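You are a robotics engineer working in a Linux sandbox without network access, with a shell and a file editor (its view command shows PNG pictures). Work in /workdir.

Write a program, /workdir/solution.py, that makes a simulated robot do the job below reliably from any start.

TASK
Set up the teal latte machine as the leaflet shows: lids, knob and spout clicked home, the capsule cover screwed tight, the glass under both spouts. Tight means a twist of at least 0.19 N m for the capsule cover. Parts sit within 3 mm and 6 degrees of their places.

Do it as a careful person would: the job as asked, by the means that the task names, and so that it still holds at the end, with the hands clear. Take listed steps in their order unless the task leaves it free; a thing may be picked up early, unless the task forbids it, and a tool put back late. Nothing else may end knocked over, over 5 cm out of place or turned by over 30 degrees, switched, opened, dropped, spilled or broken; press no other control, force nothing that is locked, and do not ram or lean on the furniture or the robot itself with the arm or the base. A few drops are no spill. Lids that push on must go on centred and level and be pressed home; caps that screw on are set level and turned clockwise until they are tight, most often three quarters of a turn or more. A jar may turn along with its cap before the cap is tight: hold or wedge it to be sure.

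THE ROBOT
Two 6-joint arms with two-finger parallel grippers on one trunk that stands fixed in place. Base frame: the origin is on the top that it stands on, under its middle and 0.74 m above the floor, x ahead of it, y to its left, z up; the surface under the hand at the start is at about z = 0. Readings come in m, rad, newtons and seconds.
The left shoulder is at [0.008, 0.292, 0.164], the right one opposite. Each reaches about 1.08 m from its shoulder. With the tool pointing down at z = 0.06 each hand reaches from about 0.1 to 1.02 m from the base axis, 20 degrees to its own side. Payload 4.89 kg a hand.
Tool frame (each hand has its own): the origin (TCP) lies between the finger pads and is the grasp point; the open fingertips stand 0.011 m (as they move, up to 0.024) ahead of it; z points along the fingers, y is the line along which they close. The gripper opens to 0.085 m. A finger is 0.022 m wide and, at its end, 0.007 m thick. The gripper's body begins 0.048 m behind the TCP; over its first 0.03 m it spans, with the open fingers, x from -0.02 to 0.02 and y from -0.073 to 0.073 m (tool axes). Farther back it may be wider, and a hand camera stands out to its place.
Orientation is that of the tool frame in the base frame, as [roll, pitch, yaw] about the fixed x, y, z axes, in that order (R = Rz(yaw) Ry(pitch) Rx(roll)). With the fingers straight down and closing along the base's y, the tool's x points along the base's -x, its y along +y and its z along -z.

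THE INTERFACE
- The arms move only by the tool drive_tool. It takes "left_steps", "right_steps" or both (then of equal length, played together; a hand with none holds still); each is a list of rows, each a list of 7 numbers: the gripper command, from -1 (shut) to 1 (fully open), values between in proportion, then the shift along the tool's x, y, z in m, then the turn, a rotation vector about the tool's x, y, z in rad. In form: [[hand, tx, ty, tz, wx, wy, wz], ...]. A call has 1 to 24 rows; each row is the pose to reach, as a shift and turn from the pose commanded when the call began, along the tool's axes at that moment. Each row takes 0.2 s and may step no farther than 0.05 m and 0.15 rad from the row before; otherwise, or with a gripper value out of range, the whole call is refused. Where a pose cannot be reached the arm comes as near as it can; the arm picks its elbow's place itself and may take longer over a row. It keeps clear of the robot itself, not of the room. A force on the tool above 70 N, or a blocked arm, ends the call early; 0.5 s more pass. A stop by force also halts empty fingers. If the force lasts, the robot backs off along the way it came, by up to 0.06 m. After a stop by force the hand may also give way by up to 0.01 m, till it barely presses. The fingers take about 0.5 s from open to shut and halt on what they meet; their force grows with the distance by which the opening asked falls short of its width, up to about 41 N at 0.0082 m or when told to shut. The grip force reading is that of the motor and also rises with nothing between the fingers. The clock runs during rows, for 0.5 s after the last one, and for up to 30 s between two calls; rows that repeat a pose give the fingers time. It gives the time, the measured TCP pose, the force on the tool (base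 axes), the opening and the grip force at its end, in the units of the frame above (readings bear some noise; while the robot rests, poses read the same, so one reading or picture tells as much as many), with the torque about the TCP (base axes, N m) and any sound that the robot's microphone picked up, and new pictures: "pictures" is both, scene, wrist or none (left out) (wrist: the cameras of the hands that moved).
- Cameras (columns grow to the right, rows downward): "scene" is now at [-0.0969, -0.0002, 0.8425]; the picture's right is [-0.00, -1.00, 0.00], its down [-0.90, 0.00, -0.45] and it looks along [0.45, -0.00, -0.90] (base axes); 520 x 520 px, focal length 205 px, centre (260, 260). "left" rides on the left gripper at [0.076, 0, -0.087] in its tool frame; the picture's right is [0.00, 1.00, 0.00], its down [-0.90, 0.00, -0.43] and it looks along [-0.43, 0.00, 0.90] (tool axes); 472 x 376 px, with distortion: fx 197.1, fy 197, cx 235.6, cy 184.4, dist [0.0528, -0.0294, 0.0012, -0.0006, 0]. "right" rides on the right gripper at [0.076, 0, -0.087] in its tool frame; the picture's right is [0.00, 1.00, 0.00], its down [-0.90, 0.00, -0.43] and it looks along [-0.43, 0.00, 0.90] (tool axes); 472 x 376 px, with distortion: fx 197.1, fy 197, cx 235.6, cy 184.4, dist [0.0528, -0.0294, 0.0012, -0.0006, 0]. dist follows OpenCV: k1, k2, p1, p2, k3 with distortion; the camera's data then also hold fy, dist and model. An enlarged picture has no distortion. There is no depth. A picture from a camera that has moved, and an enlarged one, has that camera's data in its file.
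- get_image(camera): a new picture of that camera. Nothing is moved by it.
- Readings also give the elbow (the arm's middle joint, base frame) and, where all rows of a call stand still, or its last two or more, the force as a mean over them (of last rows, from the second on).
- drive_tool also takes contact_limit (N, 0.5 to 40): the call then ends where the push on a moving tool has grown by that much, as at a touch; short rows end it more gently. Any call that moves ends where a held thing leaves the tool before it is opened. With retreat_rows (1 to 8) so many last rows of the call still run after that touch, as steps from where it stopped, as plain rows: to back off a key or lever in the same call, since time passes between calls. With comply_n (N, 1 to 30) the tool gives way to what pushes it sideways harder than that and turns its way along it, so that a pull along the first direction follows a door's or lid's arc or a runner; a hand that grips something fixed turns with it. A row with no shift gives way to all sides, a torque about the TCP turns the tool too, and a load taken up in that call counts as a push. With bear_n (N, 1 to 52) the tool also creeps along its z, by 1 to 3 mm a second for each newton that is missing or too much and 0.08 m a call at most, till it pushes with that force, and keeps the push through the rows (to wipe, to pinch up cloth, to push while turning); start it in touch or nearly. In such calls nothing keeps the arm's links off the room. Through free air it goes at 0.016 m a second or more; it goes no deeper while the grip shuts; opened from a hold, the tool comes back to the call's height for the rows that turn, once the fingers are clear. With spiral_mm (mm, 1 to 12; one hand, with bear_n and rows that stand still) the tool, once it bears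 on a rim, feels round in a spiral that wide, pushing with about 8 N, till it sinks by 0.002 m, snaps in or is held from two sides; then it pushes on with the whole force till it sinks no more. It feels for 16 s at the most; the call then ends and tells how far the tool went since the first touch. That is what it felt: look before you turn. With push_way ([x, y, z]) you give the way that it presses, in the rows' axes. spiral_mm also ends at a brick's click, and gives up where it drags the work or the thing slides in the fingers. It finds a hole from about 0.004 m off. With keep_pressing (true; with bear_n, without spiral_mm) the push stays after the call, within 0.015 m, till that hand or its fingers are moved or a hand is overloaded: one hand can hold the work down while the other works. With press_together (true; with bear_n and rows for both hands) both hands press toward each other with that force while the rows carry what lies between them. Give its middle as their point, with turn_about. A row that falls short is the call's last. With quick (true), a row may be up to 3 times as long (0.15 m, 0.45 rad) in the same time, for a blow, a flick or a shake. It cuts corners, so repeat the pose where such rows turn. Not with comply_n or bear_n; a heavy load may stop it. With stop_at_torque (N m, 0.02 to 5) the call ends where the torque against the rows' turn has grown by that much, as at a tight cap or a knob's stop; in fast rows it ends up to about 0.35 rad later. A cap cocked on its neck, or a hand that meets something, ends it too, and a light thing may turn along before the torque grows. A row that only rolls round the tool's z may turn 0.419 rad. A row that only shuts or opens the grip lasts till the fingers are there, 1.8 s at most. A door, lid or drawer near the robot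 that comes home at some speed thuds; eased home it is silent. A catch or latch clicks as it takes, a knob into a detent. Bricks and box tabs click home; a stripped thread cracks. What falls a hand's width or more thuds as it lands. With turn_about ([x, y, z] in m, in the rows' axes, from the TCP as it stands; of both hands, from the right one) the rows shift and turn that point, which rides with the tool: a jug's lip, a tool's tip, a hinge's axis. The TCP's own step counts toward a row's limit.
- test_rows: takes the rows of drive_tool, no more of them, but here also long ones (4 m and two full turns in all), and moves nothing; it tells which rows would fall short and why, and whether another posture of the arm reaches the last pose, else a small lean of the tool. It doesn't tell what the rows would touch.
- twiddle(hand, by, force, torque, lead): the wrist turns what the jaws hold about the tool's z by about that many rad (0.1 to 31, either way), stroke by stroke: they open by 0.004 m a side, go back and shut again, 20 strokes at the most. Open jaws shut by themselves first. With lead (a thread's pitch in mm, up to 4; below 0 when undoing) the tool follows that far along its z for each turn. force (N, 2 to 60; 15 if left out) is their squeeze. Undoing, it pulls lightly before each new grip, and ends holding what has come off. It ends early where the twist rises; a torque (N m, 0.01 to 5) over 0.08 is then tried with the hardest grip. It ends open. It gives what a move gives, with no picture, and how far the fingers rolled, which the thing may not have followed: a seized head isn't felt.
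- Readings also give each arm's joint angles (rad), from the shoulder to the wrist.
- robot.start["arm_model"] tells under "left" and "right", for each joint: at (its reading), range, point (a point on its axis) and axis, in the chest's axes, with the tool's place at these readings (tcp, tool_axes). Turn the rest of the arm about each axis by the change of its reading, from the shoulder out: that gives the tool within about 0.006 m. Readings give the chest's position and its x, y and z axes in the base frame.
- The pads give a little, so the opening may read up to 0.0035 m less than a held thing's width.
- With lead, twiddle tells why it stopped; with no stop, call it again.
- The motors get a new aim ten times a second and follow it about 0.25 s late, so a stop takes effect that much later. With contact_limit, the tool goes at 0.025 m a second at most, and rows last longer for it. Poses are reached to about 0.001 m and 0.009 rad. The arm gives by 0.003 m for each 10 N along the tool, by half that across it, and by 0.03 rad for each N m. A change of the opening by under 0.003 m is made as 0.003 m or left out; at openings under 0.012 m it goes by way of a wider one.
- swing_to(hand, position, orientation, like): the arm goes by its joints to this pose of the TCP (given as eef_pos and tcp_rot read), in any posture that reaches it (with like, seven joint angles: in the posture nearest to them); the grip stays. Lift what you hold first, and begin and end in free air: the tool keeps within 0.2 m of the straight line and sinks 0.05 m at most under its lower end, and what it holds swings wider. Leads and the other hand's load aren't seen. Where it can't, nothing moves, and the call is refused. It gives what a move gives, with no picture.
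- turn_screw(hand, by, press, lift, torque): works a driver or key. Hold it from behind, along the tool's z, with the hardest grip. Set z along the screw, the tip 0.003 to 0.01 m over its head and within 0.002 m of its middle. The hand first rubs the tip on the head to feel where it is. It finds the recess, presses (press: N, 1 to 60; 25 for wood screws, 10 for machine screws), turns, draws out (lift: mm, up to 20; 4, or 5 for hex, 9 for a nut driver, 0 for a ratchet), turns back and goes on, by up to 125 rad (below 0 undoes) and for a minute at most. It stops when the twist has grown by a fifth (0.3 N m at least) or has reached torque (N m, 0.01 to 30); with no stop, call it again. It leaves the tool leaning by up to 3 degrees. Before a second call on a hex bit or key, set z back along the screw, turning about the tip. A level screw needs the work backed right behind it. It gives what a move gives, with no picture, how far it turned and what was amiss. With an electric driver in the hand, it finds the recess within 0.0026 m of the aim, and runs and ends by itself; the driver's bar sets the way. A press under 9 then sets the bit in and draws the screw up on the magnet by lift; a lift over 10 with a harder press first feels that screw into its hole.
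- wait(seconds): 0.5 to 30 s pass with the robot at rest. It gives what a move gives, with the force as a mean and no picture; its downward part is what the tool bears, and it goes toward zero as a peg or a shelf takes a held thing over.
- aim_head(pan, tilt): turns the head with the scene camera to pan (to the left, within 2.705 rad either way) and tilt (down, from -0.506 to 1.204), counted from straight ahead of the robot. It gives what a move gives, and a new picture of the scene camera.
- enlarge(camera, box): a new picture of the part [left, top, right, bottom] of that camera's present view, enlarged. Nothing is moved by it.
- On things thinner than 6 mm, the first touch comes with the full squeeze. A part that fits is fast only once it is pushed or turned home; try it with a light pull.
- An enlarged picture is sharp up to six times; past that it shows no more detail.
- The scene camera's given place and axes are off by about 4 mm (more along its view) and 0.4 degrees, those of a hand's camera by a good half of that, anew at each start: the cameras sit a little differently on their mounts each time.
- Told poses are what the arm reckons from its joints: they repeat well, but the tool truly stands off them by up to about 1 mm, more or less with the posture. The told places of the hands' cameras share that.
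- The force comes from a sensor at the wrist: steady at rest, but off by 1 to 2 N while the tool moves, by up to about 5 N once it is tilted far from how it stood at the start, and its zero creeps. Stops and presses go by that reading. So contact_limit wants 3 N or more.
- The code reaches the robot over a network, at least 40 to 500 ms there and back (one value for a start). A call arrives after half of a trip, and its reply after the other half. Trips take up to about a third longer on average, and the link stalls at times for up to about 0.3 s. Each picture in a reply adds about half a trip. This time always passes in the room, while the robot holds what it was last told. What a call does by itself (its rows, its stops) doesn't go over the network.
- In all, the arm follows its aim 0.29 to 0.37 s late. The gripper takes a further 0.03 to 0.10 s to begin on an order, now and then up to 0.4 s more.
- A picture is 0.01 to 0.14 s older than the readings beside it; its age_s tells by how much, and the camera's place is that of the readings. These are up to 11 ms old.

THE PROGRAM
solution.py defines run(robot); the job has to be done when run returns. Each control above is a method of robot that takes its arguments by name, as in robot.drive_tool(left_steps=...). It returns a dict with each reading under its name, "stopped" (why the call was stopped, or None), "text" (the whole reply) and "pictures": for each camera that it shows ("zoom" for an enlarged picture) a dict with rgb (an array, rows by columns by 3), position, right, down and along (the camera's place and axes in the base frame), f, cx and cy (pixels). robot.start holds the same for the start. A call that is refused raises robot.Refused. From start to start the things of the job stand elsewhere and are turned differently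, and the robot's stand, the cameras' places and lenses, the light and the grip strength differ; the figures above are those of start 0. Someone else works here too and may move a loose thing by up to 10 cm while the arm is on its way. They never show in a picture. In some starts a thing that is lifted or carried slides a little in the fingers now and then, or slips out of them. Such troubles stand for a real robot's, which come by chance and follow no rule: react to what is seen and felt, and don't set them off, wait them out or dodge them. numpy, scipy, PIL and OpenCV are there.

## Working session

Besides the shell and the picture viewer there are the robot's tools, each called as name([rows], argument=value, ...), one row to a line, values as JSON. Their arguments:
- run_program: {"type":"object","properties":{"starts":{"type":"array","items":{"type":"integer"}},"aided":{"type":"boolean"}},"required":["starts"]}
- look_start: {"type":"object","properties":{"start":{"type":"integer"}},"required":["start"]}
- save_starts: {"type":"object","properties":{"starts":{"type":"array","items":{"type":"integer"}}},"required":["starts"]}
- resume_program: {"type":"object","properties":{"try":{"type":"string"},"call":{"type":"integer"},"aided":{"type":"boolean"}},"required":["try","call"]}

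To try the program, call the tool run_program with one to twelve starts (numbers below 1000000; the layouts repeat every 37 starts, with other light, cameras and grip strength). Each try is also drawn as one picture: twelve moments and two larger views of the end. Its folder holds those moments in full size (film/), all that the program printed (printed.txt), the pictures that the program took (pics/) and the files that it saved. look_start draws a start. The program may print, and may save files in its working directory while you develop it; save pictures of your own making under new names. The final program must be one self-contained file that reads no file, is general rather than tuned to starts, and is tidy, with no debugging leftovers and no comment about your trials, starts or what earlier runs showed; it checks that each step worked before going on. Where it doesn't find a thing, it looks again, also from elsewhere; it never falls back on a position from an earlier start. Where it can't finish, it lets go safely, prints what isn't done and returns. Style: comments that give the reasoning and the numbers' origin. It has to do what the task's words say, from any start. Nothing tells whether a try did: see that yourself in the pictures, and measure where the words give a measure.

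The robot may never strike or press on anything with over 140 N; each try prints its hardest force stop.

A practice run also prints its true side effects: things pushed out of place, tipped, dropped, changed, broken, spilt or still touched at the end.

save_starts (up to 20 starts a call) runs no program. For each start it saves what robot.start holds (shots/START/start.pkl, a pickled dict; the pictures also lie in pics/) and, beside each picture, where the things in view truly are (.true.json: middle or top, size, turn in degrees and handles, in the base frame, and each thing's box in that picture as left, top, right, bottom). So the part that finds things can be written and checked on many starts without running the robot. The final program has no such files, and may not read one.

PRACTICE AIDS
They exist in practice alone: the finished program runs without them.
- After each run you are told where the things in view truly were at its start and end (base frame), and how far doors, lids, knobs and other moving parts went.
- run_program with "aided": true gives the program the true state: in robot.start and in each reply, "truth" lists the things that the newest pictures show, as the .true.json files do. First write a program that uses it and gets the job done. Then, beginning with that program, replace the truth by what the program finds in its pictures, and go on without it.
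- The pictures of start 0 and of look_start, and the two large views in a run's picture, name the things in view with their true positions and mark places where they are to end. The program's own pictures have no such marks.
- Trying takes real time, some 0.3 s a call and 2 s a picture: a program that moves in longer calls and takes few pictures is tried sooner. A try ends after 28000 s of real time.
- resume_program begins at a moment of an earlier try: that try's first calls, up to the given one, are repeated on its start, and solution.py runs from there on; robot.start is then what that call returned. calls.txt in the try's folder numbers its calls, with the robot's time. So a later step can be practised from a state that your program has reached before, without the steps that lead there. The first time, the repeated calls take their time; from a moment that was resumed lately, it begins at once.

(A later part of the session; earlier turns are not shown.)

```bash
cd /workdir && cat src/c_kit.py src/d_view.py
```

```text
# ------------------------------------------------------------- the gripper
# Sizes in mm and tool axes, measured in pictures that one hand took of the other.

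def fingertip(width):
    """How far the fingertips stand ahead of the TCP: they swing on links of 57 mm."""
    return .0245 - .0572 + math.sqrt(.0572 ** 2 - (width / 2 - .005) ** 2)


def finger_joints(width):
    """Half the opening, the fingertip's z, and the (y, z) of the joints of a finger's links."""
    half, tip = width / 2 / MM, fingertip(width) / MM
    knuckle = np.array([57, -64]) + np.array([7, -25]) * width / .085
    return half, tip, np.array([(13, -80), (half + 8, tip - 43), (half + 26, tip - 51), knuckle, (35, -90)])


@functools.lru_cache
def hand_shape(width):
    """What the hand hides from the cameras."""
    half, tip, joints = finger_joints(width)
    shape = Shape().body(18, 34, 12, [(-100, 0), (-50, 4)], edges=None).drum(38, [(-200, 0), (-100, 0)], edges=None)
    for side in (-1, 1):
        shape.box(10.5, 3.3, tip - 38, tip - 1, (0, side * (half + 4)), edges=None)
        shape.box(8, 3, tip - 40, tip - 6, (0, side * (half + 10)), edges=None)
        for (a, b), depth in zip(zip(joints, joints[1:]), (18, 13, 13, 13)):
            y, z = b - a
            frame = shift(0, side * a[0] * MM, a[1] * MM) @ turn(x=math.atan2(-side * y, z))
            shape.box(depth, 6, -3, math.hypot(y, z) + 3, frame=frame, edges=None)
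    return shape


@functools.lru_cache
def hand_balls(width):
    """Balls (x, y, z, radius in m) that fill the hand: those of the fingers, and the rest."""
    half, tip, joints = finger_joints(width)
    fingers = [(x, half + 3.5, tip - z, 3.5) for x in (-7.5, 0, 7.5) for z in (3.5, 11, 21, 33)]
    fingers += [(x, half + 8, tip - z, 5) for x in (-3, 3) for z in (11, 21, 33)]
    body = [(x, *(a + (b - a) * share), 8) for (a, b), depth in zip(zip(joints, joints[1:]), (12, 7, 7, 7))
            for x in (-depth, depth) for share in (.5, 1)]
    body += [(0, 9, -64, 17), (0, 25, -84, 19)]
    fingers, body = (np.vstack([side, np.multiply(side, (1, -1, 1, 1))]) for side in (fingers, body))
    body = np.vstack([body, [(0, 0, -z, 40) for z in (115, 140, 170, 200)],
                      [(-42, 0, -95, 18), (-42, 0, -112, 18), (82, 0, -99, 21), (54, 0, -108, 12)]])
    return fingers * MM, body * MM


@dataclass(eq=False)
class Grip:
    """The tool's pose in a part's frame, the part's width there, the tilt in degrees, and how little it is liked."""
    tool: np.ndarray
    width: float
    tilt: float
    cost: float


def tool_at(point, yaw, tilt, width):
    """The tool with its fingertips' middle at this point.

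    With yaw and tilt 0 the fingers point down and close along y, with the camera towards -x;
    a tilt leans the hand towards its camera's side.
    """
    return shift(*point) @ turn(z=yaw) @ turn(y=math.pi - tilt) @ shift(z=-fingertip(width))


def grips(width, low, yaws=(0,), tilts=(0, 15, -15, 30, -30, 45, -45), ahead=(0,), best_tilt=0, cost=0):
    """Ways to hold a part where it is this wide, with no fingertip lower than 'low' (mm).

    Yaws and tilts are in degrees; 'ahead' moves the fingertips along the pads' width.
    """
    out = []
    for yaw, tilt, step in itertools.product(yaws, tilts, ahead):
        # The lower corner of a tilted pad, which is 22 mm wide, sets the height.
        point = apply(turn(z=yaw * DEG), [step * MM, 0, (low + 11 * abs(math.sin(tilt * DEG))) * MM])
        out.append(Grip(tool_at(point, yaw * DEG, tilt * DEG, width * MM), width * MM, abs(tilt),
                        cost + abs(tilt - best_tilt) / 15))
    return out


def slanted(width, height, yaws=(0,), tilts=(45, 60, 90, 120, 135, 180), up=0):
    """Ways to hold a fallen part, with the fingertips at this height of its axis (mm), tilted to either side.

    Going from one slant to the opposite one, the hand turns the part by a quarter. 'up' moves the pads
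    along their width, away from the bench. Pads that stand square reach 4 mm past the axis.
    """
    return [Grip(tool_at((0, 0, height * MM), yaw * DEG, tilt * DEG, width * MM)
                 @ shift(up * MM * np.sign(tilt), 0, 4 * MM * (tilt % 90 == 0)),
                 width * MM, abs(tilt), abs(abs(tilt) % 90 - 45) / 30)
            for yaw in yaws for tilt in {*tilts, *np.negative(tilts)} - {-180}]


# ----------------------------------------------------- the machine's parts
# All sizes (mm) were measured in the hand cameras' pictures. A thing's frame stands under
# its middle; the machine's x runs to its right and its y to its back.

class Thing:
    """period: the turn after which it looks the same (0: round). colours: what it looks like.

    rests: how it stands on the bench, with a span of headings. What looks nearly the same turned by half
    is tried in both halves. falls: the same for the ways in which it may lie after a fall.
    """

    def __init__(self, name, shape, period=2 * math.pi, colours=()):
        self.name, self.shape, self.period, self.colours = name, shape, period, colours
        self.height = shape.samples[:, 2].max(initial=0)
        self.radius = np.hypot(*shape.samples[:, :2].T).max(initial=0)
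        self.rests = [(np.eye(4), (start, min(start + math.pi, period))) for start in np.arange(0, period or 1, math.pi)]
        self.falls = []


class Part(Thing):
    """A thing that has a seat on a host.

    depth: how far (mm) it sinks between first entering the seat and being home. catch: the last
    stretch of that, which takes a push or a thread. socket: the radius of the seat's mouth.
    """

    def __init__(self, name, shape, period, colours, grips, host, seat, depth, socket, catch=0, round_=False):
        super().__init__(name, shape, period, colours)
        self.grips, self.host = grips, host
        self.seat, self.depth, self.catch = shift(*np.multiply(seat, MM)), depth * MM, catch * MM
        self.socket = host.shape.near(apply(self.seat, (0, 0, self.depth)), (socket + 3) * MM, 9 * MM)
        # The turns that make no difference to a grip or to the seat.
        self.turns = [turn(z=a) for a in np.arange(0, 6.28, 15 * DEG if round_ or not period else period)]
        self.fallen_grips = []

    def may_fall(self, attitudes, fallen_grips):
        """Note how it may come to lie, as (roll, pitch, spin about its own axis) in degrees, and how it is held then."""
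        self.fallen_grips = fallen_grips
        for roll, pitch, spin in np.multiply(attitudes, DEG):
            pose = turn(roll, pitch) @ turn(z=spin)
            points = apply(pose, self.shape.samples[:, :3])
            middle = (points.min(0) + points.max(0)) / 2
            upside_down = lean_of(pose) > 179 * DEG
            self.falls.append((shift(-middle[0], -middle[1], -points[:, 2].min()) @ pose,
                               (0, self.period if upside_down else 2 * math.pi)))


def machine_shape():
    shape = Shape()
    for half, middle in ((58.5, -84.5), (55.5, 87.5)):
        shape.box(half, 85, 3, 28, (middle, 0), hides=False)
    shape.box(29, 47, 3, 28, (3, 38), edges=None, hides=False).line([(-26, -9), (32, -9)], 28)
    shape.box(143, 85, 0, 4, edges=None)
    shape.mark(38.7, 28.2, 0, 28, (95, -45)).mark(43.7, 28.2, 0, 28, (-91, 20)).ring(8, 13, (-91, 20), 1)
    shape.body(41.5, 41.5, 5, [(28, 0), (172, 0), (174, .8), (175, 2.5)], (3, 38), edges='outline')
    shape.body(34, 21, 3, [(138, 0), (172, 0), (173.5, .6), (174.5, 2)], (3, -23.5), edges='outline')
    shape.drum(7, [(127, 3), (138, 0)], (3, -35), edges=None)
    shape.drum(22.5, [(175, 0), (183, 0)], (3, 25.2), edges=None, hides=False)
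    shape.ring(22.5, 183, (3, 25.2), 1).ring(20.5, 183, (3, 25.2), -1)
    for i, j in itertools.product(range(-2, 3), repeat=2):
        shape.mark(1.3, 1.3, 0, 175, (3 + 4.7 * i, 25.2 + 4.7 * j), -1)
    return shape


def grid_shape():
    shape = Shape()
    for slot in range(6):
        shape.mark(19.3, 2, 0, 14, (0, (slot - 2.5) * 9.5))
    # Each slot fits the next one too, so the slots must not outvote the outline.
    shape.samples[:, 14] *= np.where(np.abs(shape.samples[:, 3]) > .5, .2, 1)
    return shape.box(28, 37, 6, 14).box(24.5, 33.5, 0, 5.5, edges='outline')


def vessel_shape(half, height):
    """A clear box with walls of 2.5 mm, whose rim is lighter than its surroundings."""
    shape = Shape(clear=True).body(half, 27, 4, [(0, 0), (height, 0)], edges='outline')
    return shape.mark(half, 27, 4, height, tone=1).mark(half - 2.5, 24.5, 2, height, tone=-1)


def frothing_lid_shape():
    shape = Shape().box(38, 27.5, 6, 30).box(34.3, 23.6, 0, 6, edges='outline')
    for hole in ((-26, -13), (14, 4)):
        shape.ring(8.3, 30, hole, -1).ring(6, 30, hole, 1).ring(4.8, 30, hole, -1)
    return shape


MACHINE = Thing('machine', machine_shape(), colours=('teal',))
TRAY = Part('drip tray',
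            Shape().body(28, 37, 4, [(0, 2), (2, 0), (23.3, 0), (24, .7)], edges='outline').mark(25.5, 34.3, 2, 24),
            math.pi, ('grey',),
            grips(56, 6, (90,), (12, 20, 28, 0), (-30,), 12) + grips(56, 6, (90,), (-24, -32), (30,), -24, 1.5)
            + grips(56, 6, (90,), cost=2) + grips(74, 6, cost=2),
            MACHINE, (3, -45, 8), 20, 50)
GRID = Part('drip grid', grid_shape(), math.pi, ('grey', 'cream'),
            grips(56, 7, (90,), (12, 18, 26, 34), (-24, -14), 18) + grips(56, 7, (90,), (-34, -42), (24, 14), -34, 1.5)
            + grips(56, 7, (90,), (0,), cost=2) + grips(74, 7, cost=2),
            TRAY, (0, 0, 18), 6, 47)
TANK = Part('water tank', vessel_shape(42.5, 140), math.pi, ('clear',),
            grips(54, 108), MACHINE, (-91, 20, 13), 15, 52)
TANK_LID = Part('tank lid',
                Shape().body(43, 27.5, 2, [(6, 1), (7, 0), (11, 0), (12, 1)], edges='outline')
                .body(21.5, 6, 2.5, [(12, 0), (24.5, 0), (26, 1.5)], edges='outline')
                .box(39.3, 23.7, 0, 6, edges='outline'),
                math.pi, ('grey',), grips(12, 13.5) + grips(43, 13.5, (90,), cost=1.5), TANK, (0, 0, 134), 6, 50, catch=2)
CAPSULE = Part('capsule',
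               Shape().drum(18.3, [(0, 0), (1, 0)], edges='outline')
               .drum(14.7, [(1, 0), (23, 2.6), (26, 4.2)], edges='outline').ring(10.5, 26),
               0, ('purple',), grips(26.5, 10), MACHINE, (3, 25.2, 175), 8, 23)
COVER = Part('capsule cover',
             Shape().drum(27.5, [(0, 0), (32, 0), (34, 2.1)], edges='outline').ring(25.4, 34)
             .body(21.2, 5, 2, [(34, 0), (45, 0), (46, 1)], edges='outline'),
             math.pi, ('grey',), grips(55, 12, tilts=(0, 20, -20)), MACHINE, (3, 25.2, 175), 8, 23, catch=3.3,
             round_=True)
CONTAINER = Part('milk container', vessel_shape(37.5, 95), math.pi, ('clear',),
                 grips(54, 63) + grips(75, 63, (90,), cost=2), MACHINE, (95, -45, 13), 15, 48)
FROTHING_LID = Part('frothing lid', frothing_lid_shape(), 2 * math.pi, ('cream',),
                    grips(55, 9, (0, 180)) + grips(76, 9, (90, 270), cost=2), CONTAINER, (0, 0, 89), 6, 46, catch=2)
TUBE = Part('suction tube',
            Shape().drum(4.3, [(0, 0), (111, 0)], edges='outline').drum(8.05, [(111, 0), (125, 0)]).ring(2, 125, tone=-1),
            0, ('grey', 'cream'), grips(16, 112.5), FROTHING_LID, (14, 4, -81), 111, 8)
KNOB = Part('froth knob',
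            Shape().drum(14, [(0, 0), (20, 0), (22, 2)], edges='outline').ring(12, 22).ring(9, 0, face=-1),
            0, ('brown',), grips(28, 4), TUBE, (0, 0, 111), 14, 8, catch=2)
SPOUT = Part('milk spout',
             Shape().drum(4.3, [(0, 0), (12, 0)], edges='outline')
             .drum(7.9, [(12, 0), (28.2, 0), (30, 1.8)], edges='outline').ring(6.1, 30)
             .rod(4, (0, 0, 20.5), (-46, 0, 17), edges='outline').rod(4, (-46, 0, 17), (-53, 0, 4), edges='outline'),
             2 * math.pi, ('grey',), grips(16, 14.5, (0, 180)), FROTHING_LID, (-26, -13, 18), 12, 8, catch=2)
GLASS = Part('glass',
             Shape(clear=True).drum(27.75, [(0, 5.4), (76.3, 0)], edges='outline')
             .ring(27.75, 76.3, tone=1).ring(24.7, 76.3, tone=-1).ring(19.8, 6.5, tone=1),
             0, ('clear',), grips(52.5, 42, (0,), (-70, -60, -52, -45, -38, 45, 55, 0), best_tilt=-60),
             GRID, (0, -1, 14), 0, 47)
# The leaflet's order.
PARTS = [TRAY, GRID, TANK, TANK_LID, CAPSULE, COVER, CONTAINER, FROTHING_LID, TUBE, KNOB, SPOUT, GLASS]

# The attitudes follow from the shapes. The grid and the tank lid don't stay on their edges: let go
# at 75 degrees, they tip over onto their feet.
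FLAT_SIDES = [(90, 0, 0), (0, 90, 0), (180, 0, 0)]
TRAY.may_fall(FLAT_SIDES, slanted(56, 12, (90,)) + slanted(74, 12))
GRID.may_fall([(75, 0, 0), (180, 0, 0)], slanted(56, 4.5, (90,), (135,)) + slanted(56, 3, (90,), (120,)))
TANK.may_fall(FLAT_SIDES, slanted(54, 115, tilts=(45, 90)) + slanted(54, 25, tilts=(135, 180)))
TANK_LID.may_fall([(0, 75, 0), (180, 0, 0)], slanted(55, 9, tilts=(120, 135)))
CAPSULE.may_fall([(0, 105.7, 0), (0, 180, 0)],
                 slanted(26.5, 15, tilts=(45, 60, 75)) + slanted(36.6, 9, tilts=(135, 150, 180)))
COVER.may_fall([(0, 90, spin) for spin in (0, 45, 90, 135)] + [(0, 150, 90), (0, 180, 0)], slanted(55, 18))
CONTAINER.may_fall(FLAT_SIDES, slanted(54, 70, tilts=(45, 90)) + slanted(75, 70, (90,), (45, 90))
                   + slanted(54, 25, tilts=(135, 180)))
FROTHING_LID.may_fall(FLAT_SIDES + [(-90, 0, 0), (0, -90, 0)], slanted(55, 18, (0, 180)) + slanted(76, 18, (90, 270)))
TUBE.may_fall([(0, 88.1, 0)], slanted(16, 118.4, tilts=(60,), up=-2) + slanted(16, 117, tilts=(90,)))
KNOB.may_fall([(0, 90, 0), (0, 180, 0)], slanted(28, 11))
# The spout lies on its side. It is turned by the 4 mm of its head that stand above its arm, and moved about end to end.
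SPOUT.may_fall([(90, 0, 4.3), (-90, 0, -4.3)], slanted(15.8, 24.6, (90, 270), (30, 38), up=4)
               + [Grip(shift(z=.015) @ turn(x=side * 90 * DEG) @ tool_at((0, 0, -5 * MM), yaw * DEG, 0, .03), .03, 90, 0)
                  for side in (1, -1) for yaw in (0, 180)])
GLASS.may_fall([(0, 86, 0), (0, 180, 0)], slanted(52.5, 50, tilts=(45, 90)) + slanted(48, 24, tilts=(135, 180)))

# The tube and the spout are stuck in a wooden block, at these places; the spout sags in its hole.
BLOCK = Thing('drying block', Shape().box(40, 20, 0, 36, (22.5, 0)).box(22.5, 20, 0, 26, (-40, 0)), colours=('brown',))
IN_BLOCK = {TUBE: shift(.0465, 0, .006), SPOUT: shift(-.0023, 0, .024) @ turn(y=-3 * DEG)}
TUBE.rests = SPOUT.rests = []

# The leaflet (A3) leans back by 28 degrees on a riser. Its stand also tells where the
# bench's walls and the pendant lamp are, and from where on the bench belongs to the neighbouring job.
LEAFLET = Thing('leaflet', Shape().box(210, 1, 0, 301, frame=shift(0, -.0925, .1) @ turn(x=-28.3 * DEG))
                .box(220, 103, 0, 100, (0, -3), edges=None), colours=('grey', 'cream'))
LEAFLET.rests = [(np.eye(4), (-120 * DEG, -60 * DEG))]
ROOM = Thing('room', Shape().box(100, 900, 0, 1500, (-710, 0), edges=None).box(1500, 100, 0, 1500, (0, 195), edges=None)
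             .box(300, 60, 0, 75, (740, -200), edges=None).box(300, 120, 0, 380, (880, 0), edges=None)
             .box(200, 400, 0, 200, (990, -300), edges=None)
             .drum(320, [(725, 0), (1400, 0)], (285, -630), edges=None, hides=False))

# In the base frame: the bench's top, and the mast of the scene camera.
BENCH = Thing('bench', Shape().box(2000, 2000, -100, 0, edges=None, hides=False))
MAST = Thing('mast', Shape().drum(58, [(0, 0), (42, 0)], edges=None).box(98, 31, 0, 118, (-15, 0), edges=None)
             .rod(30, (-8, 0, 100), (-100, 0, 500), edges=None)
             .rod(45, (-100, 0, 500), (-130, 0, 900), edges=None, hides=False))

# ----------------------------------------------------- pictures and fitting

# What an edge counts that is out of sight: about as much as one that meets something by chance.
UNSEEN = .25
CHANCE = np.random.default_rng(0)


class View:
    """An enlarged picture, which has no distortion, with its camera.

    'told' is the camera's pose as the robot reckons it; 'mount' (shared by all views of
    that camera) holds the correction for how it really sits. What may hide an edge is listed in
    'places' (the things, as far as they are known), in 'screens' (the hands, as shape and
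    pose) and in 'balls' (the arms, as x, y, z and radius).
    """

    def __init__(self, picture, told, mount, places, screens, balls):
        self.rgb, self.size = picture['rgb'], np.array(picture['rgb'].shape[1::-1])
        self.f, self.centre = picture['f'], np.array([picture['cx'], picture['cy']]) - .5
        self.told, self.mount, self.places, self.screens, self.balls = told, mount, places, screens, balls
        self._slopes = {}

    @property
    def pose(self):
        return self.told @ nudge(self.mount)

    def shrunk(self, factor):
        cx, cy = (self.centre + .5) * factor
        rgb = cv2.resize(self.rgb, None, fx=factor, fy=factor, interpolation=cv2.INTER_AREA)
        return View(dict(rgb=rgb, f=self.f * factor, cx=cx, cy=cy),
                    self.told, self.mount, self.places, self.screens, self.balls)

    def pixels(self, in_camera):
        return in_camera[..., :2] / np.maximum(in_camera[..., 2:], 1e-3) * self.f + self.centre

    def project(self, points):
        return self.pixels(apply(inv(self.pose), points))

    def inside(self, pixels, border=3):
        return ((pixels > border) & (pixels < self.size - 1 - border)).all(-1)

    def tints(self, blur, black):
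        """Log brightness, log(red / green) and log(blue / green): alike in light and in shade.

        'black' is added first, to keep the grain of dark places down.
        """
        light = cv2.GaussianBlur(np.log(self.rgb.astype(np.float32) + black), (0, 0), blur)
        return np.dstack([light.mean(2), light[..., ::2] - light[..., 1:2]])

    def slopes(self, blur):
        """The tints' gradients at this blur, along x and then along y, each in units of its own grain."""
        if blur not in self._slopes:
            image = self.tints(blur, 25)
            gx, gy = cv2.Sobel(image, -1, 1, 0), cv2.Sobel(image, -1, 0, 1)
            grain = np.percentile(np.hypot(gx[::3, ::3], gy[::3, ::3]), 35, axis=(0, 1))
            grain = np.float32(math.sqrt(3) * np.maximum(grain, np.array([.012, .004, .004]) / blur))
            self._slopes[blur] = np.dstack([gx / grain, gy / grain])
        return self._slopes[blur]

    def crests(self):
        """For each of eight directions, how firm an edge across it lies within a pixel or two."""
        gx, gy = np.dsplit(self.slopes(1.2), 2)
        xx, xy, yy = (gx * gx).sum(2), (gx * gy).sum(2), (gy * gy).sum(2)
        out = np.zeros((8, *xx.shape), np.float32)
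        for k in range(8):
            c, s = math.cos(k * math.pi / 8), math.sin(k * math.pi / 8)
            strength = np.sqrt(np.maximum(3 * (c * c * xx + 2 * c * s * xy + s * s * yy) - 2 * (xx + yy), 0))
            crest = firmness(strength) * (strength > .92 * cv2.dilate(strength, None))
            out[k] = cv2.blur(cv2.dilate(crest, None), (3, 3))
        out[:, [0, -1]] = out[:, :, [0, -1]] = UNSEEN
        return out

    def roughly_met(self, in_camera, normals, weight):
        """The share of these edge samples that lie on a crest, for each row of their points in the camera's frame."""
        column, row = np.clip(np.rint(self.pixels(np.float32(in_camera))), 0, self.size - 1).astype(int).T
        direction = np.rint(np.arctan2(normals[:, 1], normals[:, 0]) * 8 / math.pi).astype(int) % 8
        return weight @ self.crests[direction[:, None], row, column] / weight.sum()

    def response(self, pixels, normals, tone, blur, faint):
        """How strong an edge across these normals is at these pixels (rows by columns).

        A faint edge is averaged over five places along it, which halves the grain.
        """
        steps = [normals[..., ::-1] * (k, -k) for k in ((-6, -3, 0, 3, 6) if faint else (0,))]
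        g = sum(cv2.remap(self.slopes(blur), (pixels + step).astype(np.float32), None, cv2.INTER_LINEAR)
                for step in steps) * (.4 if faint else 1)
        nx, ny = normals[..., :1], normals[..., 1:]
        across = g[..., :3] * nx + g[..., 3:] * ny
        along = g[..., 3:] * nx - g[..., :3] * ny
        strength = np.sqrt(np.maximum((across ** 2 - 2 * along ** 2).sum(-1), 0))
        return np.where(tone * across.sum(-1) < 0, 0, strength)

    def hidden(self, in_camera, own=None):
        """Which of these points of the camera's frame lie behind something other than their own shape."""
        pose = self.pose
        middles, rays = apply(inv(pose), self.balls[:, :3]), unit(in_camera)
        along = rays @ middles.T
        hidden = ((along > 0) & (along < np.linalg.norm(in_camera, axis=1)[:, None])
                  & ((middles ** 2).sum(1) - along ** 2 < self.balls[:, 3] ** 2)).any(1)
        for screen, place in self.screens + [(thing.shape, place) for thing, place in self.places.items()]:
            if screen.solids and screen.solids is not getattr(own, 'solids', None) and not hidden.all():
                there = inv(place) @ pose
                hidden[~hidden] = screen.hides(apply(there, in_camera[~hidden]), there[:3, 3], 1.2 * MM)
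        return hidden

    def facing(self, shape, seen):
        """The samples of a shape that face the camera; their points in its frame, normals in the picture, weights.

        'seen' is the shape's pose in the camera's frame.
        """
        s = shape.samples[shape.shown(inv(seen)[:3, 3])]
        points = apply(seen, s[:, :3])
        step = self.pixels(apply(seen, s[:, :3] + 1e-4 * s[:, 3:6])) - self.pixels(points)
        # An edge that runs towards the camera is foreshortened, and counts for less.
        share = np.minimum(np.linalg.norm(step, axis=1) * np.abs(points[:, 2]) / self.f / 1e-4, 1)
        # So do marks on a face that is seen at a grazing angle, since they crowd together.
        squarely = np.abs((unit(points) @ seen[:3, :3] * s[:, 6:9]).sum(1))
        share *= np.where((s[:, 6:9] == s[:, 9:12]).all(1), np.minimum(squarely / .3, 1), 1)
        keep = share > .25
        return s[keep], points[keep], unit(step[keep])[:, ::-1] * (1, -1), (share * s[:, 14])[keep]

    def edges(self, shape, seen):
        """Those of the facing samples that show in the picture; their pixels, normals, depths and weights."""
        s, points, normals, weight = self.facing(shape, seen)
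        pixels = self.pixels(points)
        keep = self.inside(pixels) & (points[:, 2] > .03)
        keep[keep] = ~self.hidden(points[keep], shape)
        return s[keep], pixels[keep], normals[keep], points[keep, 2], weight[keep]


def firmness(strength):
    """0 for grain, towards 1 for any true edge: strong edges must not outvote faint ones."""
    return strength ** 2 / (strength ** 2 + 9)


def match(view, shape, seen, reach):
    """Pair each edge sample with the likeliest edge of the picture within reach (m) of it."""
    s, pixels, normals, depth, weight = view.edges(shape, seen)
    if len(s) < 4:
        return None
    scale = view.f / np.median(depth)
    span = max(2.5, reach * scale)
    offsets = np.linspace(-span, span, 2 * min(30, int(2 * span)) + 1)
    probe = pixels[:, None] + normals[:, None] * offsets[:, None]
    strength = view.response(probe, normals[:, None], s[:, 13:14], 1.2 if span < 12 else 2., shape.clear)
    left, middle, right = strength[:, :-2], strength[:, 1:-1], strength[:, 2:]
    merit = ((middle >= left) & (middle > right)) * firmness(middle) * middle ** .25
    merit = merit * np.exp(-(offsets[1:-1] / span) ** 2 * 1.5)
    row, best = np.arange(len(s)), merit.argmax(1)
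    a, b, c = left[row, best], middle[row, best], right[row, best]
    peak = np.clip((a - c) / np.minimum(2 * (a - 2 * b + c), -1e-6), -.5, .5)
    offset = offsets[best + 1] + peak * (offsets[1] - offsets[0])
    return dict(points=s[:, :3], normals=normals, found=pixels + normals * offset[:, None],
                metres=depth / view.f, full=weight, weight=weight * firmness(b) * (merit[row, best] > 0))


def fit(terms, spread, reaches):
    """Move the parameters from zero till the shapes' edges lie on those of the pictures.

    terms: (view, shape, function from the parameters to the shape's pose in the camera's frame).
    spread: how large each parameter is expected to be. reaches: the shrinking search width, in mm.
    Gives the parameters and the share of the edges that were met.
    """
    x = np.zeros(len(spread))
    for reach in reaches:
        pairs = [(view, seen, match(view, shape, seen(x), reach * MM)) for view, shape, seen in terms]
        pairs = [pair for pair in pairs if pair[2]]
        if not pairs:
            return x, 0.

        def gaps(x):
            return np.concatenate([((view.pixels(apply(seen(x), m['points'])) - m['found'])
                                    * m['normals']).sum(1) * m['metres'] for view, seen, m in pairs])

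        weight, full, metres = (np.concatenate([m[key] for _, _, m in pairs])
                                for key in ('weight', 'full', 'metres'))
        gap = gaps(x)
        slope = np.array([(gaps(x + step) - gap) / 1e-3 for step in np.diag(spread * 1e-3)]).T
        # Neighbouring samples err together, hence the generous 0.6 mm for each.
        noise = np.maximum(.6 * MM, metres)
        here, change = x / spread, np.zeros(len(x))
        for _ in range(6):
            width = np.maximum(reach * .3 * MM, .6 * metres)
            w = weight / (1 + ((gap + slope @ change) / width) ** 2) ** 2 / noise ** 2
            normal = slope.T @ (slope * w[:, None]) + np.eye(len(x))
            change = -np.linalg.solve(normal, slope.T @ (w * gap) + here)
        x = x + change * spread
    met = np.exp(-(gaps(x) / np.maximum(.7 * MM, 1.3 * metres)) ** 2)
    return x, float((weight * met).sum() / full.sum())


def refit(view, shape, pose, spread, reaches=(5, 3, 2, 1.2, .8, .8), about=None):
    """A shape's pose by this view, and the share of its edges that it shows there.

    The spread counts in the shape's own frame, or in the frame 'about'.
    """
    about = pose if about is None else about
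    seen, rest = inv(view.pose) @ about, inv(about) @ pose
    x, met = fit([(view, shape, lambda x: seen @ nudge(x) @ rest)], spread, reaches)
    return about @ nudge(x) @ rest, met


def visible(view, shape, pose):
    """The share of a shape's edges, of those that face the camera, that nothing hides or cuts off."""
    seen = inv(view.pose) @ pose
    return len(view.edges(shape, seen)[0]) / max(1, len(view.facing(shape, seen)[0]))


def hunt(view, shape, pose, spread, about):
    """The few shifts and turns, of thousands within this spread, that bring most of a shape's edges together."""
    s, _, normals, depth, weight = view.edges(shape, inv(view.pose) @ pose)
    if len(s) < 8:
        return []
    some = np.s_[::1 + len(s) // 100]
    points, seen = apply(inv(about) @ pose, s[some, :3]), inv(view.pose) @ about
    best = np.zeros((1, 6))
    # Each round scatters less widely round the best of the last, and looks at a finer picture (pixels to the mm).
    for scatter, fineness, kept in ((1, .7, 24), (.3, 1, 14), (.12, 1.6, 6)):
        coarse = view.shrunk(min(1., fineness / MM * np.median(depth) / view.f))
        tries = np.vstack([best, *(best[:, None] + CHANCE.normal(0, scatter, (len(best), 4000 // len(best), 6)))])
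        steps = tries * spread
        moved = points @ Rotation.from_rotvec(-steps[:, 3:]).as_matrix() + steps[:, None, :3]
        merits = coarse.roughly_met(apply(seen, moved), normals[some], weight[some]) - .003 * (tries ** 2).sum(1)
        chosen = []
        for _ in range(kept):
            chosen.append(merits.argmax())
            merits[((moved[:, ::5] - moved[chosen[-1], ::5]) ** 2).sum(2).mean(1) < (2 * MM) ** 2] = -1
        best = tries[chosen]
    return best * spread


def seek(view, shape, pose, spreads, about, doubt=.04):
    """A shape's pose by a sharp view, and the share of its edges met.

    It is expected within the first spread of this pose, but may lie anywhere within the second. A plain fit
    would then settle on a neighbouring edge, such as the grid's next slot or a shadow's rim. A far pose
    has to beat the near one by the share 'doubt'.
    """
    def shown(there):
        return view.edges(shape, inv(view.pose) @ there)[4].sum() + 1

    def worth(found, met):
        """Nothing is gained by hiding edges, and of two fits that are alike the nearer is the likelier."""
        stray = np.linalg.norm(apply(found, shape.hull) - apply(pose, shape.hull), axis=1).mean()
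        return UNSEEN + (met - UNSEEN) * min(1., shown(found) / shown(pose)) - 5 * stray

    near, far = spreads
    plain = refit(view, shape, pose, near, (2.5, 1.5, 1, .8, .8), about)
    rivals = [refit(view, shape, there @ inv(about) @ pose, np.maximum(near, far / 3), (1.5, 1, .8, .8), there)
              for there in (about @ nudge(x) for x in hunt(view, shape, pose, far, about))]
    return max([plain] + rivals, key=lambda result: worth(*result) + doubt * (result is plain))
```

```bash
cd /workdir && cat src/e_find.py src/f_arm.py
```

```text
# ---------------------------------------------------------- finding things

# The job's share of the bench, in cells of 1 cm.
CELLS = np.array([(x, y, 0) for x in np.arange(-.03, .7, .01) for y in np.arange(-.54, .63, .01)])
# Hues as log(red / green) and log(blue / green), less those of the bench's top in the same
# picture. That takes out the light and the camera's colour cast.
HUES = [('bench', 0, 0), ('clear', .03, .06), ('grey', .15, .12), ('cream', .19, .02), ('teal', -.3, .15),
        ('teal', -.1, .16), ('brown', .36, -.23), ('brown', .58, -.45), ('purple', .6, .85)]
# The merit of a right guess is 0.5 to 0.8; a wrong one gets near that only on another thing, which that then claims.
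FOUND = .45
# How far a first guess may be off: shift (m) and turn (rad) in level axes, the camera's own errors included.
GUESSED = np.array([5, 5, 1.5, .3, .3, 4]) * MM_DEG
# The same, as a rule and at the worst, by a camera whose mount is known: on the bench, and stuck in a hole or a seat.
ON_BENCH = np.array([[4, 4, .7, .15, .15, 3], [6, 6, .3, 0, 0, 5]]) * MM_DEG
STUCK = np.array([[3, 3, .7, 1.5, 1.5, 3], [3, 3, .7, 2.5, 2.5, 5]]) * MM_DEG
# Just let go in its seat. Between the pads, with y from one to the other; a round head may also roll there.
LET_GO = np.array([[2, 2, 1.5, 1.5, 1.5, 2], [4, 4, 3, 4, 4, 4]]) * MM_DEG
IN_HAND = np.array([[.4, .6, .5, .4, .3, .5], [4, .6, 5, .6, 5, .6]]) * MM_DEG
BY_ITS_HEAD = np.array([[.4, .6, .5, .4, .3, .5], [4, .6, 5, 2, 3, 4]]) * MM_DEG
# Closing in on a seat: the whole machine, then the host with its play, then the seat's mouth.
AS_A_WHOLE, WITH_PLAY, AT_MOUTH = np.array([[1.5, 1.5, .7, .15, .15, .7], [1, 1, .4, .1, .1, .7],
                                            [1, 1, .05, .01, .01, .2]]) * MM_DEG


def without(places, *things):
    return {thing: pose for thing, pose in places.items() if thing not in things}


def at(image, pixels):
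    return image[np.rint(pixels[:, 1]).astype(int), np.rint(pixels[:, 0]).astype(int)]


class Search:
    """One view, made ready for trying a thing at many places: its hues, and its edges where nothing known shows."""

    def __init__(self, view):
        # The tolerances below, which count in pixels, suit at most 0.9 of them to the millimetre.
        sight = np.r_[(view.size / 2 - view.centre) / view.f, 1]
        scale = view.f * max(-sight @ view.pose[2, :3], .3) / view.pose[2, 3]
        self.view = view = view.shrunk(min(1., 900 / scale))
        self.cells = CELLS[clearance(CELLS + 3 * MM * UP, without(view.places, BENCH)) > 8 * MM]
        self.open = self.unexplained()
        hues = view.tints(1.2, 8)[..., 1:]
        bare = at(hues, self.showing(0)[1])
        bare = bare[::1 + len(bare) // 400]
        # The bench's top has one hue all over, so that is the commonest.
        alike = np.linalg.norm(bare[:, None] - bare, axis=2) < .03
        bench = np.median(bare[alike[alike.sum(1).argmax()]], 0) if len(bare) else 0
        self.hue = self.open * np.argmin([((hues - bench - np.float32(hue[1:])) ** 2).sum(2) for hue in HUES], 0)
        view.crests[:, ~self.open] = UNSEEN

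    def unexplained(self):
        """The pixels that show neither the robot nor a thing that is known."""
        view = self.view
        columns, rows = view.size // 4
        grid = (np.dstack(np.meshgrid(range(columns), range(rows))).reshape(-1, 2) + .5) * view.size / (columns, rows)
        rays = np.c_[(grid - view.centre) / view.f, np.ones(len(grid))]
        depths = view.pose[2, 3] / np.maximum(-rays @ view.pose[2, :3], .2)
        free = np.uint8(~view.hidden(rays * depths[:, None])).reshape(rows, columns)
        free = cv2.resize(free, tuple(view.size), interpolation=cv2.INTER_NEAREST) > 0
        free[[0, -1]] = free[:, [0, -1]] = False
        return free

    def showing(self, height):
        """The points at this height over the free cells that show in the view, with their pixels and depths."""
        points = self.cells + height * UP
        in_camera = apply(inv(self.view.pose), points)
        pixels = self.view.pixels(in_camera)
        keep = self.view.inside(pixels) & (in_camera[:, 2] > .05)
        keep[keep] = at(self.open, pixels[keep])
        return points[keep], pixels[keep], in_camera[keep, 2]

    def blobs(self, thing, height, radius, fill):
        """The points at this height where a patch of about the thing's size has its colours, the likeliest first.

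        A thin thing fills only so much of the patch.
        """
        points, pixels, depths = self.showing(height)
        sums = cv2.integral(np.uint8(np.isin(self.hue, [k for k, hue in enumerate(HUES) if hue[0] in thing.colours])))

        def share(reach):
            half = np.maximum(reach * self.view.f / depths, 1.5)[:, None]
            low, high = (np.clip(np.rint(pixels + side * half), 0, self.view.size) for side in (-1, 1))
            a, b, c, d = (at(sums, np.c_[x[:, 0], y[:, 1]]) for x in (low, high) for y in (low, high))
            return (a - b - c + d) / (high - low).prod(1)

        # A wall has the colour all round, a part only in the middle.
        merits = share(.45 * radius) + share(.8 * radius) - 1.5 * share(2 * radius)
        for _ in range(6):
            if merits.max(initial=0) < .3 * fill:
                return
            best = points[merits.argmax()]
            yield best
            merits[np.linalg.norm(points - best, axis=1) < max(.8 * radius, .025)] = 0

    def guesses(self, thing, rest, yaws, spot=None):
        """(share of its edges that are roughly met, pose) for a thing that rests in this way, the best first.

        It is tried round this spot, or else wherever its colours show.
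        """
        hull = apply(rest, thing.shape.hull)
        middle = (hull.min(0) + hull.max(0)) / 2
        radius = np.hypot(*(hull - middle)[:, :2].T).max()
        fill = min(1., .8 * cv2.contourArea(cv2.convexHull(np.float32(hull[:, :2] / radius))))
        step, reach = max(2.5 * MM, radius / 40), max(.02, .5 * radius)
        steps = np.arange(-reach, reach + MM, step)
        camera, out = inv(self.view.pose), []
        offsets = np.array([(x, y, 0) for x in steps for y in steps])
        for blob in self.blobs(thing, middle[2], radius, fill) if spot is None else [spot]:
            best = 0, None
            for yaw in np.arange(yaws[0], yaws[1] + 1e-3, min(2.2 * step / radius, 20 * DEG)):
                pose = standing(*blob[:2], yaw) @ shift(-middle[0], -middle[1]) @ rest
                _, points, normals, weight = self.view.facing(thing.shape, camera @ pose)
                some = np.s_[::1 + len(points) // 80]
                met = self.view.roughly_met(points[some] + offsets[:, None] @ camera[:3, :3].T, normals[some], weight[some])
                best = max(best, (met.max(), shift(*offsets[met.argmax()]) @ pose), key=lambda guess: guess[0])
            out.append(best)
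        return sorted(out, key=lambda guess: -guess[0])


def middle_of(thing, pose):
    """A level frame in the middle of a thing."""
    return shift(*apply(pose, thing.shape.hull).mean(0))


def kept_level(thing, pose, found):
    """The pose, slid and turned over what it stands on as far as it was found to be."""
    before, after = middle_of(thing, pose), middle_of(thing, found)
    return standing(*after[:2, 3], yaw_of(found @ inv(pose)), before[2, 3]) @ inv(before) @ pose


def judge(views, thing, pose):
    """A thing's pose by the best of these views, the share of its edges that they meet, and how much they show.

    The last is 1 for each sharp view of the whole thing.
    """
    shares = np.array([visible(view, thing.shape, pose) for view in views])
    # A view is sharp with 0.8 pixels to the millimetre, or with 40 across the thing.
    scales = np.array([view.f / norm(view.pose[:3, 3] - pose[:3, 3]) for view in views])
    weights = shares ** 2 * np.minimum(1, scales * max(1 / 800, thing.radius / 60))
    best = [k for k in np.argsort(-weights)[:3] if shares[k] > .4]
    if not best:
        return pose, 0., 0.
    reaches = max(7, 60 * thing.radius), 5, 3, 2, 1.2
    fits = [refit(views[k], thing.shape, pose, GUESSED, reaches, middle_of(thing, pose)) for k in best]
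    met = np.average([met for _, met in fits], weights=weights[best])
    return kept_level(thing, pose, fits[0][0]), met, weights[best].sum()


def merit(met, shown):
    """The share of a thing's edges that are met, drawn towards chance where little of it shows."""
    return (met * shown + UNSEEN * .2) / (shown + .2)


def candidates(rests, views):
    """(merit, thing, pose) for all that looks like a thing in one of its rests, the best first."""
    guesses, judged = [], []
    for search in map(Search, views):
        for thing, rest, yaws in rests:
            guesses += [(rough, thing, pose) for rough, pose in search.guesses(thing, rest, yaws)[:3] if rough > .3]
    for _, thing, pose in sorted(guesses, key=lambda guess: -guess[0]):
        if not any(other is thing and alike(thing, pose, found) for _, other, found in judged):
            found, met, shown = judge(views, thing, pose)
            judged.append((merit(met, shown), thing, found))
    return sorted(judged, key=lambda candidate: -candidate[0])


def locate(view, thing, pose):
    """A thing's pose by a sharp view, from a guess up to 12 mm off, and the share of its edges met."""
    if not on_bench(thing, pose):
        return seek(view, thing.shape, pose, STUCK, middle_of(thing, pose))
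    found, met = seek(view, thing.shape, pose, ON_BENCH, middle_of(thing, pose))
    return kept_level(thing, pose, found), met


def identify(view, rests, hunch):
    """(merit, thing, pose) for the thing, in one of its rests, that best explains a sharp view of a hunch's place."""
    search, spot = Search(view), middle_of(*hunch)[:3, 3]
    guesses = sorted(((rough, thing, pose) for thing, rest, yaws in rests
                      for rough, pose in search.guesses(thing, rest, yaws, spot)), key=lambda guess: -guess[0])
    rivals = []
    for thing, pose in [hunch] + [guess[1:] for guess in guesses[:5]]:
        pose, met = locate(view, thing, pose)
        if vacant(thing, pose, view.places):
            rivals.append((merit(met, visible(view, thing.shape, pose) ** 2), thing, pose))
    return max(rivals, key=lambda rival: rival[0], default=(0, *hunch))


def alike(thing, a, b):
    step = inv(a) @ b
    return norm(step[:3, 3]) < 5 * MM and lean_of(step) < .2 and abs(wrap(yaw_of(step), thing.period or 1e-9)) < .1


def on_bench(thing, pose):
    return thing.shape.heights(pose)[0] < 3.5 * MM


def fallen(pose):
    return lean_of(pose) > 45 * DEG


def vacant(thing, pose, places):
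    """Whether none of these things stands on the bench where this one would."""
    points = np.vstack([thing.shape.hull, [frame[:3, 3] for frame, _ in thing.shape.blocks]])
    others = {other: there for other, there in without(places, BENCH, ROOM).items() if on_bench(other, there)}
    return not on_bench(thing, pose) or clearance(apply(pose, points), others).min() > -3 * MM


# ------------------------------------------------------------------- arms

class Arm:
    """The kinematics of one arm, elbow up, with the lengths of robot.start['arm_model'].

    The left arm is the mirror image of the right one, so both are worked out as a right arm.
    """
    UPPER, FORE, SHOULDER, ASIDE, WRIST, TOOL = .425, .392, .164, .134, .1, .2421
    # The joints' ranges less a reserve, and off the stretched elbow and the flat wrist, where small steps
    # of the tool ask for large ones of the joints. A tighter elbow would fold the wrist onto the shoulder.
    LOW = np.array([-2.9, -1.6, .3, -1.05, .4, -2.97])
    HIGH = np.array([2.9, 1.9, 2.74, 4.65, 2.74, 2.97])
    # Radii of the balls of links(): column, shoulder, upper arm, elbow, forearm, wrist.
    RADII = np.repeat([.078, .066, .058, .066, .048, .05], [3, 3, 6, 4, 6, 8])

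    def __init__(self, base):
        self.mirror = np.array([1., -np.sign(base[1]), 1.])
        self.base = np.array([base[0], -abs(base[1]), self.SHOULDER])

    @staticmethod
    def _plane(pan):
        return np.c_[np.cos(pan), np.sin(pan), 0 * pan], np.c_[-np.sin(pan), np.cos(pan), 0 * pan]

    def solve(self, poses):
        """Joint angles for each of these tool poses; NaN where there are none."""
        poses = np.reshape(poses, (-1, 4, 4))
        x, z, tcp = (poses[:, :3, k] * self.mirror for k in (0, 2, 3))
        wrist = tcp - self.TOOL * z - self.base
        with np.errstate(invalid='ignore'):
            pan = np.arctan2(wrist[:, 1], wrist[:, 0]) - np.arcsin(self.ASIDE / np.hypot(*wrist[:, :2].T))
            ahead, side = self._plane(pan)
            link = unit(np.cross(z, side))
            end = wrist - self.WRIST * link
            far, high = (end * ahead).sum(1), end[:, 2]
            elbow = np.arccos((far ** 2 + high ** 2 - self.UPPER ** 2 - self.FORE ** 2) / (2 * self.UPPER * self.FORE))
            lift = np.arctan2(far, high) - np.arctan2(self.FORE * np.sin(elbow), self.UPPER + self.FORE * np.cos(elbow))
            pitch = lift + elbow + math.pi / 2 - np.arctan2((link * ahead).sum(1), link[:, 2])
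            roll = np.arctan2((x * np.cross(link, z)).sum(1), -(x * link).sum(1))
            joints = np.c_[pan, lift, elbow, wrap(pitch - 1.8) + 1.8, np.arccos((z * side).sum(1)), roll]
        joints[~((joints > self.LOW) & (joints < self.HIGH)).all(1)] = np.nan
        return joints

    def links(self, joints):
        """The tool poses, and the middles of the balls that fill the links, for these joints."""
        pan, lift, elbow, pitch, swing, roll = np.reshape(joints, (-1, 6)).T
        ahead, side = self._plane(pan)

        def leaning(angle):
            return np.sin(angle)[:, None] * ahead + np.cos(angle)[:, None] * UP

        upper, fore = self.UPPER * leaning(lift), self.FORE * leaning(lift + elbow)
        link = leaning(lift + elbow + math.pi / 2 - pitch)
        z = np.cos(swing)[:, None] * side + np.sin(swing)[:, None] * np.cross(side, link)
        x = np.sin(roll)[:, None] * np.cross(link, z) - np.cos(roll)[:, None] * link
        end = upper + fore + self.ASIDE * side
        wrist = end + self.WRIST * link
        balls = ([0 * side + UP * d for d in (-.13, -.06, .01)] + [side * d for d in (.07, .115, .158)]
                 + [upper * k / 7 + .138 * side for k in range(1, 7)] + [upper + side * d for d in (.158, .11, .06, .01)]
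                 + [upper + fore * k / 7 + .007 * side for k in range(1, 7)]
                 + [end - side * d for d in (.145, .095, .05)] + [end + link * d for d in (-.02, .04)]
                 + [wrist + z * d for d in (-.02, .02, .05)])
        poses = np.tile(np.eye(4), (len(pan), 1, 1))
        x, z = x * self.mirror, z * self.mirror
        poses[:, :3] = np.dstack([x, np.cross(z, x), z, (self.base + wrist) * self.mirror + self.TOOL * z])
        return poses, (self.base + np.stack(balls, 1)) * self.mirror


def carried(poses, points):
    """These points of the tool frame, for each of the poses."""
    return points[:, :3] @ poses[:, :3, :3].transpose(0, 2, 1) + poses[:, None, :3, 3]


def block_gaps(points, frame, size):
    """Distance from each point to a block with rounded upright corners; negative inside."""
    local = np.abs((points - frame[:3, 3]) @ frame[:3, :3]) - size[:3]
    x, y, z = local[..., 0] + size[3], local[..., 1] + size[3], local[..., 2]
    side = np.hypot(np.maximum(x, 0), np.maximum(y, 0)) + np.minimum(np.maximum(x, y), 0) - size[3]
    return np.hypot(np.maximum(side, 0), np.maximum(z, 0)) + np.minimum(np.maximum(side, z), 0)


def blocks_of(places):
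    return [(pose @ frame, size) for thing, pose in places.items() for frame, size in thing.shape.blocks]


def clearance(points, places):
    """Distance from each point to the nearest of these things."""
    return np.min([np.ones(points.shape[:-1])] + [block_gaps(points, *block) for block in blocks_of(places)], axis=0)


def ball_gaps(middles, radii, others, other_radii):
    """The least gap between two sets of balls, for each row."""
    squares = ((middles ** 2).sum(-1)[..., None] + (others ** 2).sum(-1)[..., None, :]
               - 2 * middles @ np.swapaxes(others, -1, -2))
    return (np.sqrt(np.maximum(squares, 0)) - radii[:, None] - other_radii).min((-1, -2))


def small_steps(postures):
    return np.vstack([np.linspace(a, b, 2 + int(np.abs(b - a).max() / .025)) for a, b in zip(postures, postures[1:])])


class Space:
    """The room that one arm has, among the things at their places and beside the other arm."""
    FAR = .05

    def __init__(self, arm, places, other, other_joints):
        """With other_joints None, the other arm counts only with its fixed column."""
        self.arm = arm
        self.blocks = blocks_of(places)
        poses, links = other.links(np.zeros(6) if other_joints is None else other_joints)
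        body = hand_balls(.085)[1]
        count = 3 if other_joints is None else None
        self.other = np.vstack([links[0], carried(poses, body)[0], poses[0, :3, 3]])[:count]
        # The robot itself refuses to come close to its other arm.
        self.other_radii = np.r_[other.RADII, body[:, 3], .055][:count] + .02
        # The shoulder sweeps low round the column. No way leads past a tall thing that stands there.
        swings = np.arange(-100, 101) * .025
        shoulders = arm.links(np.outer(arm.joints[0] + swings, (1, 0, 0, 0, 0, 0)))[1][:, 3:6]
        gaps = (clearance(shoulders, places) - arm.RADII[3:6]).min(1)
        blocked = swings[gaps < min(6 * MM, gaps[100] - MM)]
        self.pans = arm.joints[0] + np.r_[blocked[blocked < 0].max(initial=-9), blocked[blocked > 0].min(initial=9)]

    def gaps(self, joints, width, load=None, landing=False):
        """The least free distance (FAR at the most, -1 out of reach) in each posture.

        load is (part, its pose in the tool). In landing, the fingers may come down close to
        what lies under them. The links, whose balls are rough, get 4 mm on top.
        """
        joints = np.reshape(joints, (-1, 6))
        gaps = np.full(len(joints), -1.)
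        valid = np.isfinite(joints).all(1) & (joints[:, 0] > self.pans[0]) & (joints[:, 0] < self.pans[1])
        if not valid.any():
            return gaps
        poses, links = self.arm.links(joints[valid])
        fingers, body = hand_balls(round(width, 3))
        if load:
            hull = apply(load[1], load[0].shape.hull)
            fingers = np.vstack([fingers, np.c_[hull, np.full(len(hull), 2 * MM)]])
        groups = [(links[:, 6:], self.arm.RADII[6:] + 4 * MM, False),
                  (carried(poses, body), body[:, 3], False), (carried(poses, fingers), fingers[:, 3], landing)]
        least = np.full(len(poses), self.FAR)
        for middles, radii, lands in groups:
            least = np.minimum(least, ball_gaps(middles, radii, self.other, self.other_radii))
            centre, lowest = middles.mean(1), (middles[..., 2] - radii).min(1)
            extent = (np.linalg.norm(middles - centre[:, None], axis=2) + radii).max(1)
            for frame, size in self.blocks:
                rows = block_gaps(centre, frame, size) - extent < least
                if lands:
                    rows &= lowest < frame[2, 3] + np.abs(frame[2, :3]) @ size[:3] - MM
                if rows.any():
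                    least[rows] = np.minimum(least[rows], (block_gaps(middles[rows], frame, size) - radii).min(1))
        for middles, radii, _ in groups[1:]:
            least = np.minimum(least, ball_gaps(middles, radii, links[:, :20], self.arm.RADII[:20] + .01))
        folded = ball_gaps(links[:, 22:], self.arm.RADII[22:], links[:, :12], self.arm.RADII[:12] + .022)
        gaps[valid] = np.minimum(least, folded)
        return gaps

    def line_gaps(self, lines, width):
        """The least gap along each of these chains of tool poses, which lead to a part or away from it."""
        joints = self.arm.solve(lines).reshape(len(lines), -1, 6)
        # A jump of a joint means that the wrist would have to unwind on the way.
        joints[~(np.abs(np.diff(joints, axis=1)).max((1, 2), initial=0) < 1)] = np.nan
        return self.gaps(joints, width, landing=True).reshape(len(lines), -1).min(1)

    def route(self, start, goal, width, load=None, floor=0.):
        """Joint angles, in small steps, of a free way between two postures; or None.

        The lowest way straight over the things, and over the floor, comes first: a load that
        slips then falls least far.
        """
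        ends = np.array([start, goal])
        tight = self.gaps(ends, width, load) - 1.5 * MM
        if not np.isfinite(ends).all() or tight[1] < -1.5 * MM:
            return None
        poses = self.arm.links(ends)[0]

        def free(postures):
            """Away from its ends a way keeps 20 mm clear of everything."""
            away = np.linalg.norm(self.arm.links(postures)[0][:, None, :3, 3] - poses[:, :3, 3], axis=2)
            needed = np.minimum(.02, (tight + .1 * np.maximum(away - .03, 0)).min(1))
            return self.gaps(postures, width, load) >= needed

        def climb(end, height):
            """The postures up from one end; a tilted hand may first draw back from under something."""
            pose = poses[end]
            rise = max(0, height - pose[2, 3]) * UP
            back = -.05 * unit(pose[:3, 2] * (1, 1, 0)) + min(.02, rise[2]) * UP
            for first in (rise / 4, back):
                way = np.vstack([ends[end], self.arm.solve([shift(*first + (rise - first[2] * UP) * k / 3) @ pose
                                                            for k in range(4)])])
                if np.isfinite(way).all() and free(small_steps(way)).all():
                    return way
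            return ends[end:end + 1]

        for height in np.arange(max(floor, poses[:, 2, 3].min()), .56, .04):
            way = small_steps([*climb(0, height), *climb(1, height)[::-1]])
            if free(way[::4]).all() and free(way).all():
                return way
        return self.roam([list(climb(end, .3)) for end in (0, 1)], free)

    def roam(self, stems, free):
        """Grow a tree of free ways from each stem, towards chance postures, till the two meet."""
        chance = np.random.default_rng(0)
        trees = [[stem[:k + 1] for k in range(len(stem))] for stem in stems]

        def grow(tree, target):
            way = min(tree, key=lambda way: norm((way[-1] - target) * (1, 1, 1, .5, .5, .2)))
            steps = small_steps([way[-1], target])
            count = int(np.argmin(np.r_[free(steps), False]))
            if count == len(steps) or count > 4:
                tree.append(way + [steps[-1 if count == len(steps) else count - 3]])
            return count == len(steps)

        for attempt in range(200):
            stray = chance.normal(0, (.4, .35, .45, .25, .25, .6))
            # The wrist makes up for shoulder and elbow, so that the hand stays about as level as it is.
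            stray[3] += stray[1] + stray[2]
            target = stems[0][-1] + (stems[1][-1] - stems[0][-1]) * chance.uniform() + stray
            first, second = trees[::1 if attempt % 2 else -1]
            grow(first, np.clip(target, self.arm.LOW + .1, self.arm.HIGH - .1))
            if grow(second, first[-1][-1]):
                way, kept = trees[0][-1] + trees[1][-1][::-1], [0]
                while kept[-1] < len(way) - 1:
                    kept.append(next(k for k in range(len(way) - 1, kept[-1], -1)
                                     if k == kept[-1] + 1 or free(small_steps([way[kept[-1]], way[k]])).all()))
                return small_steps([way[k] for k in kept])
        return None
```

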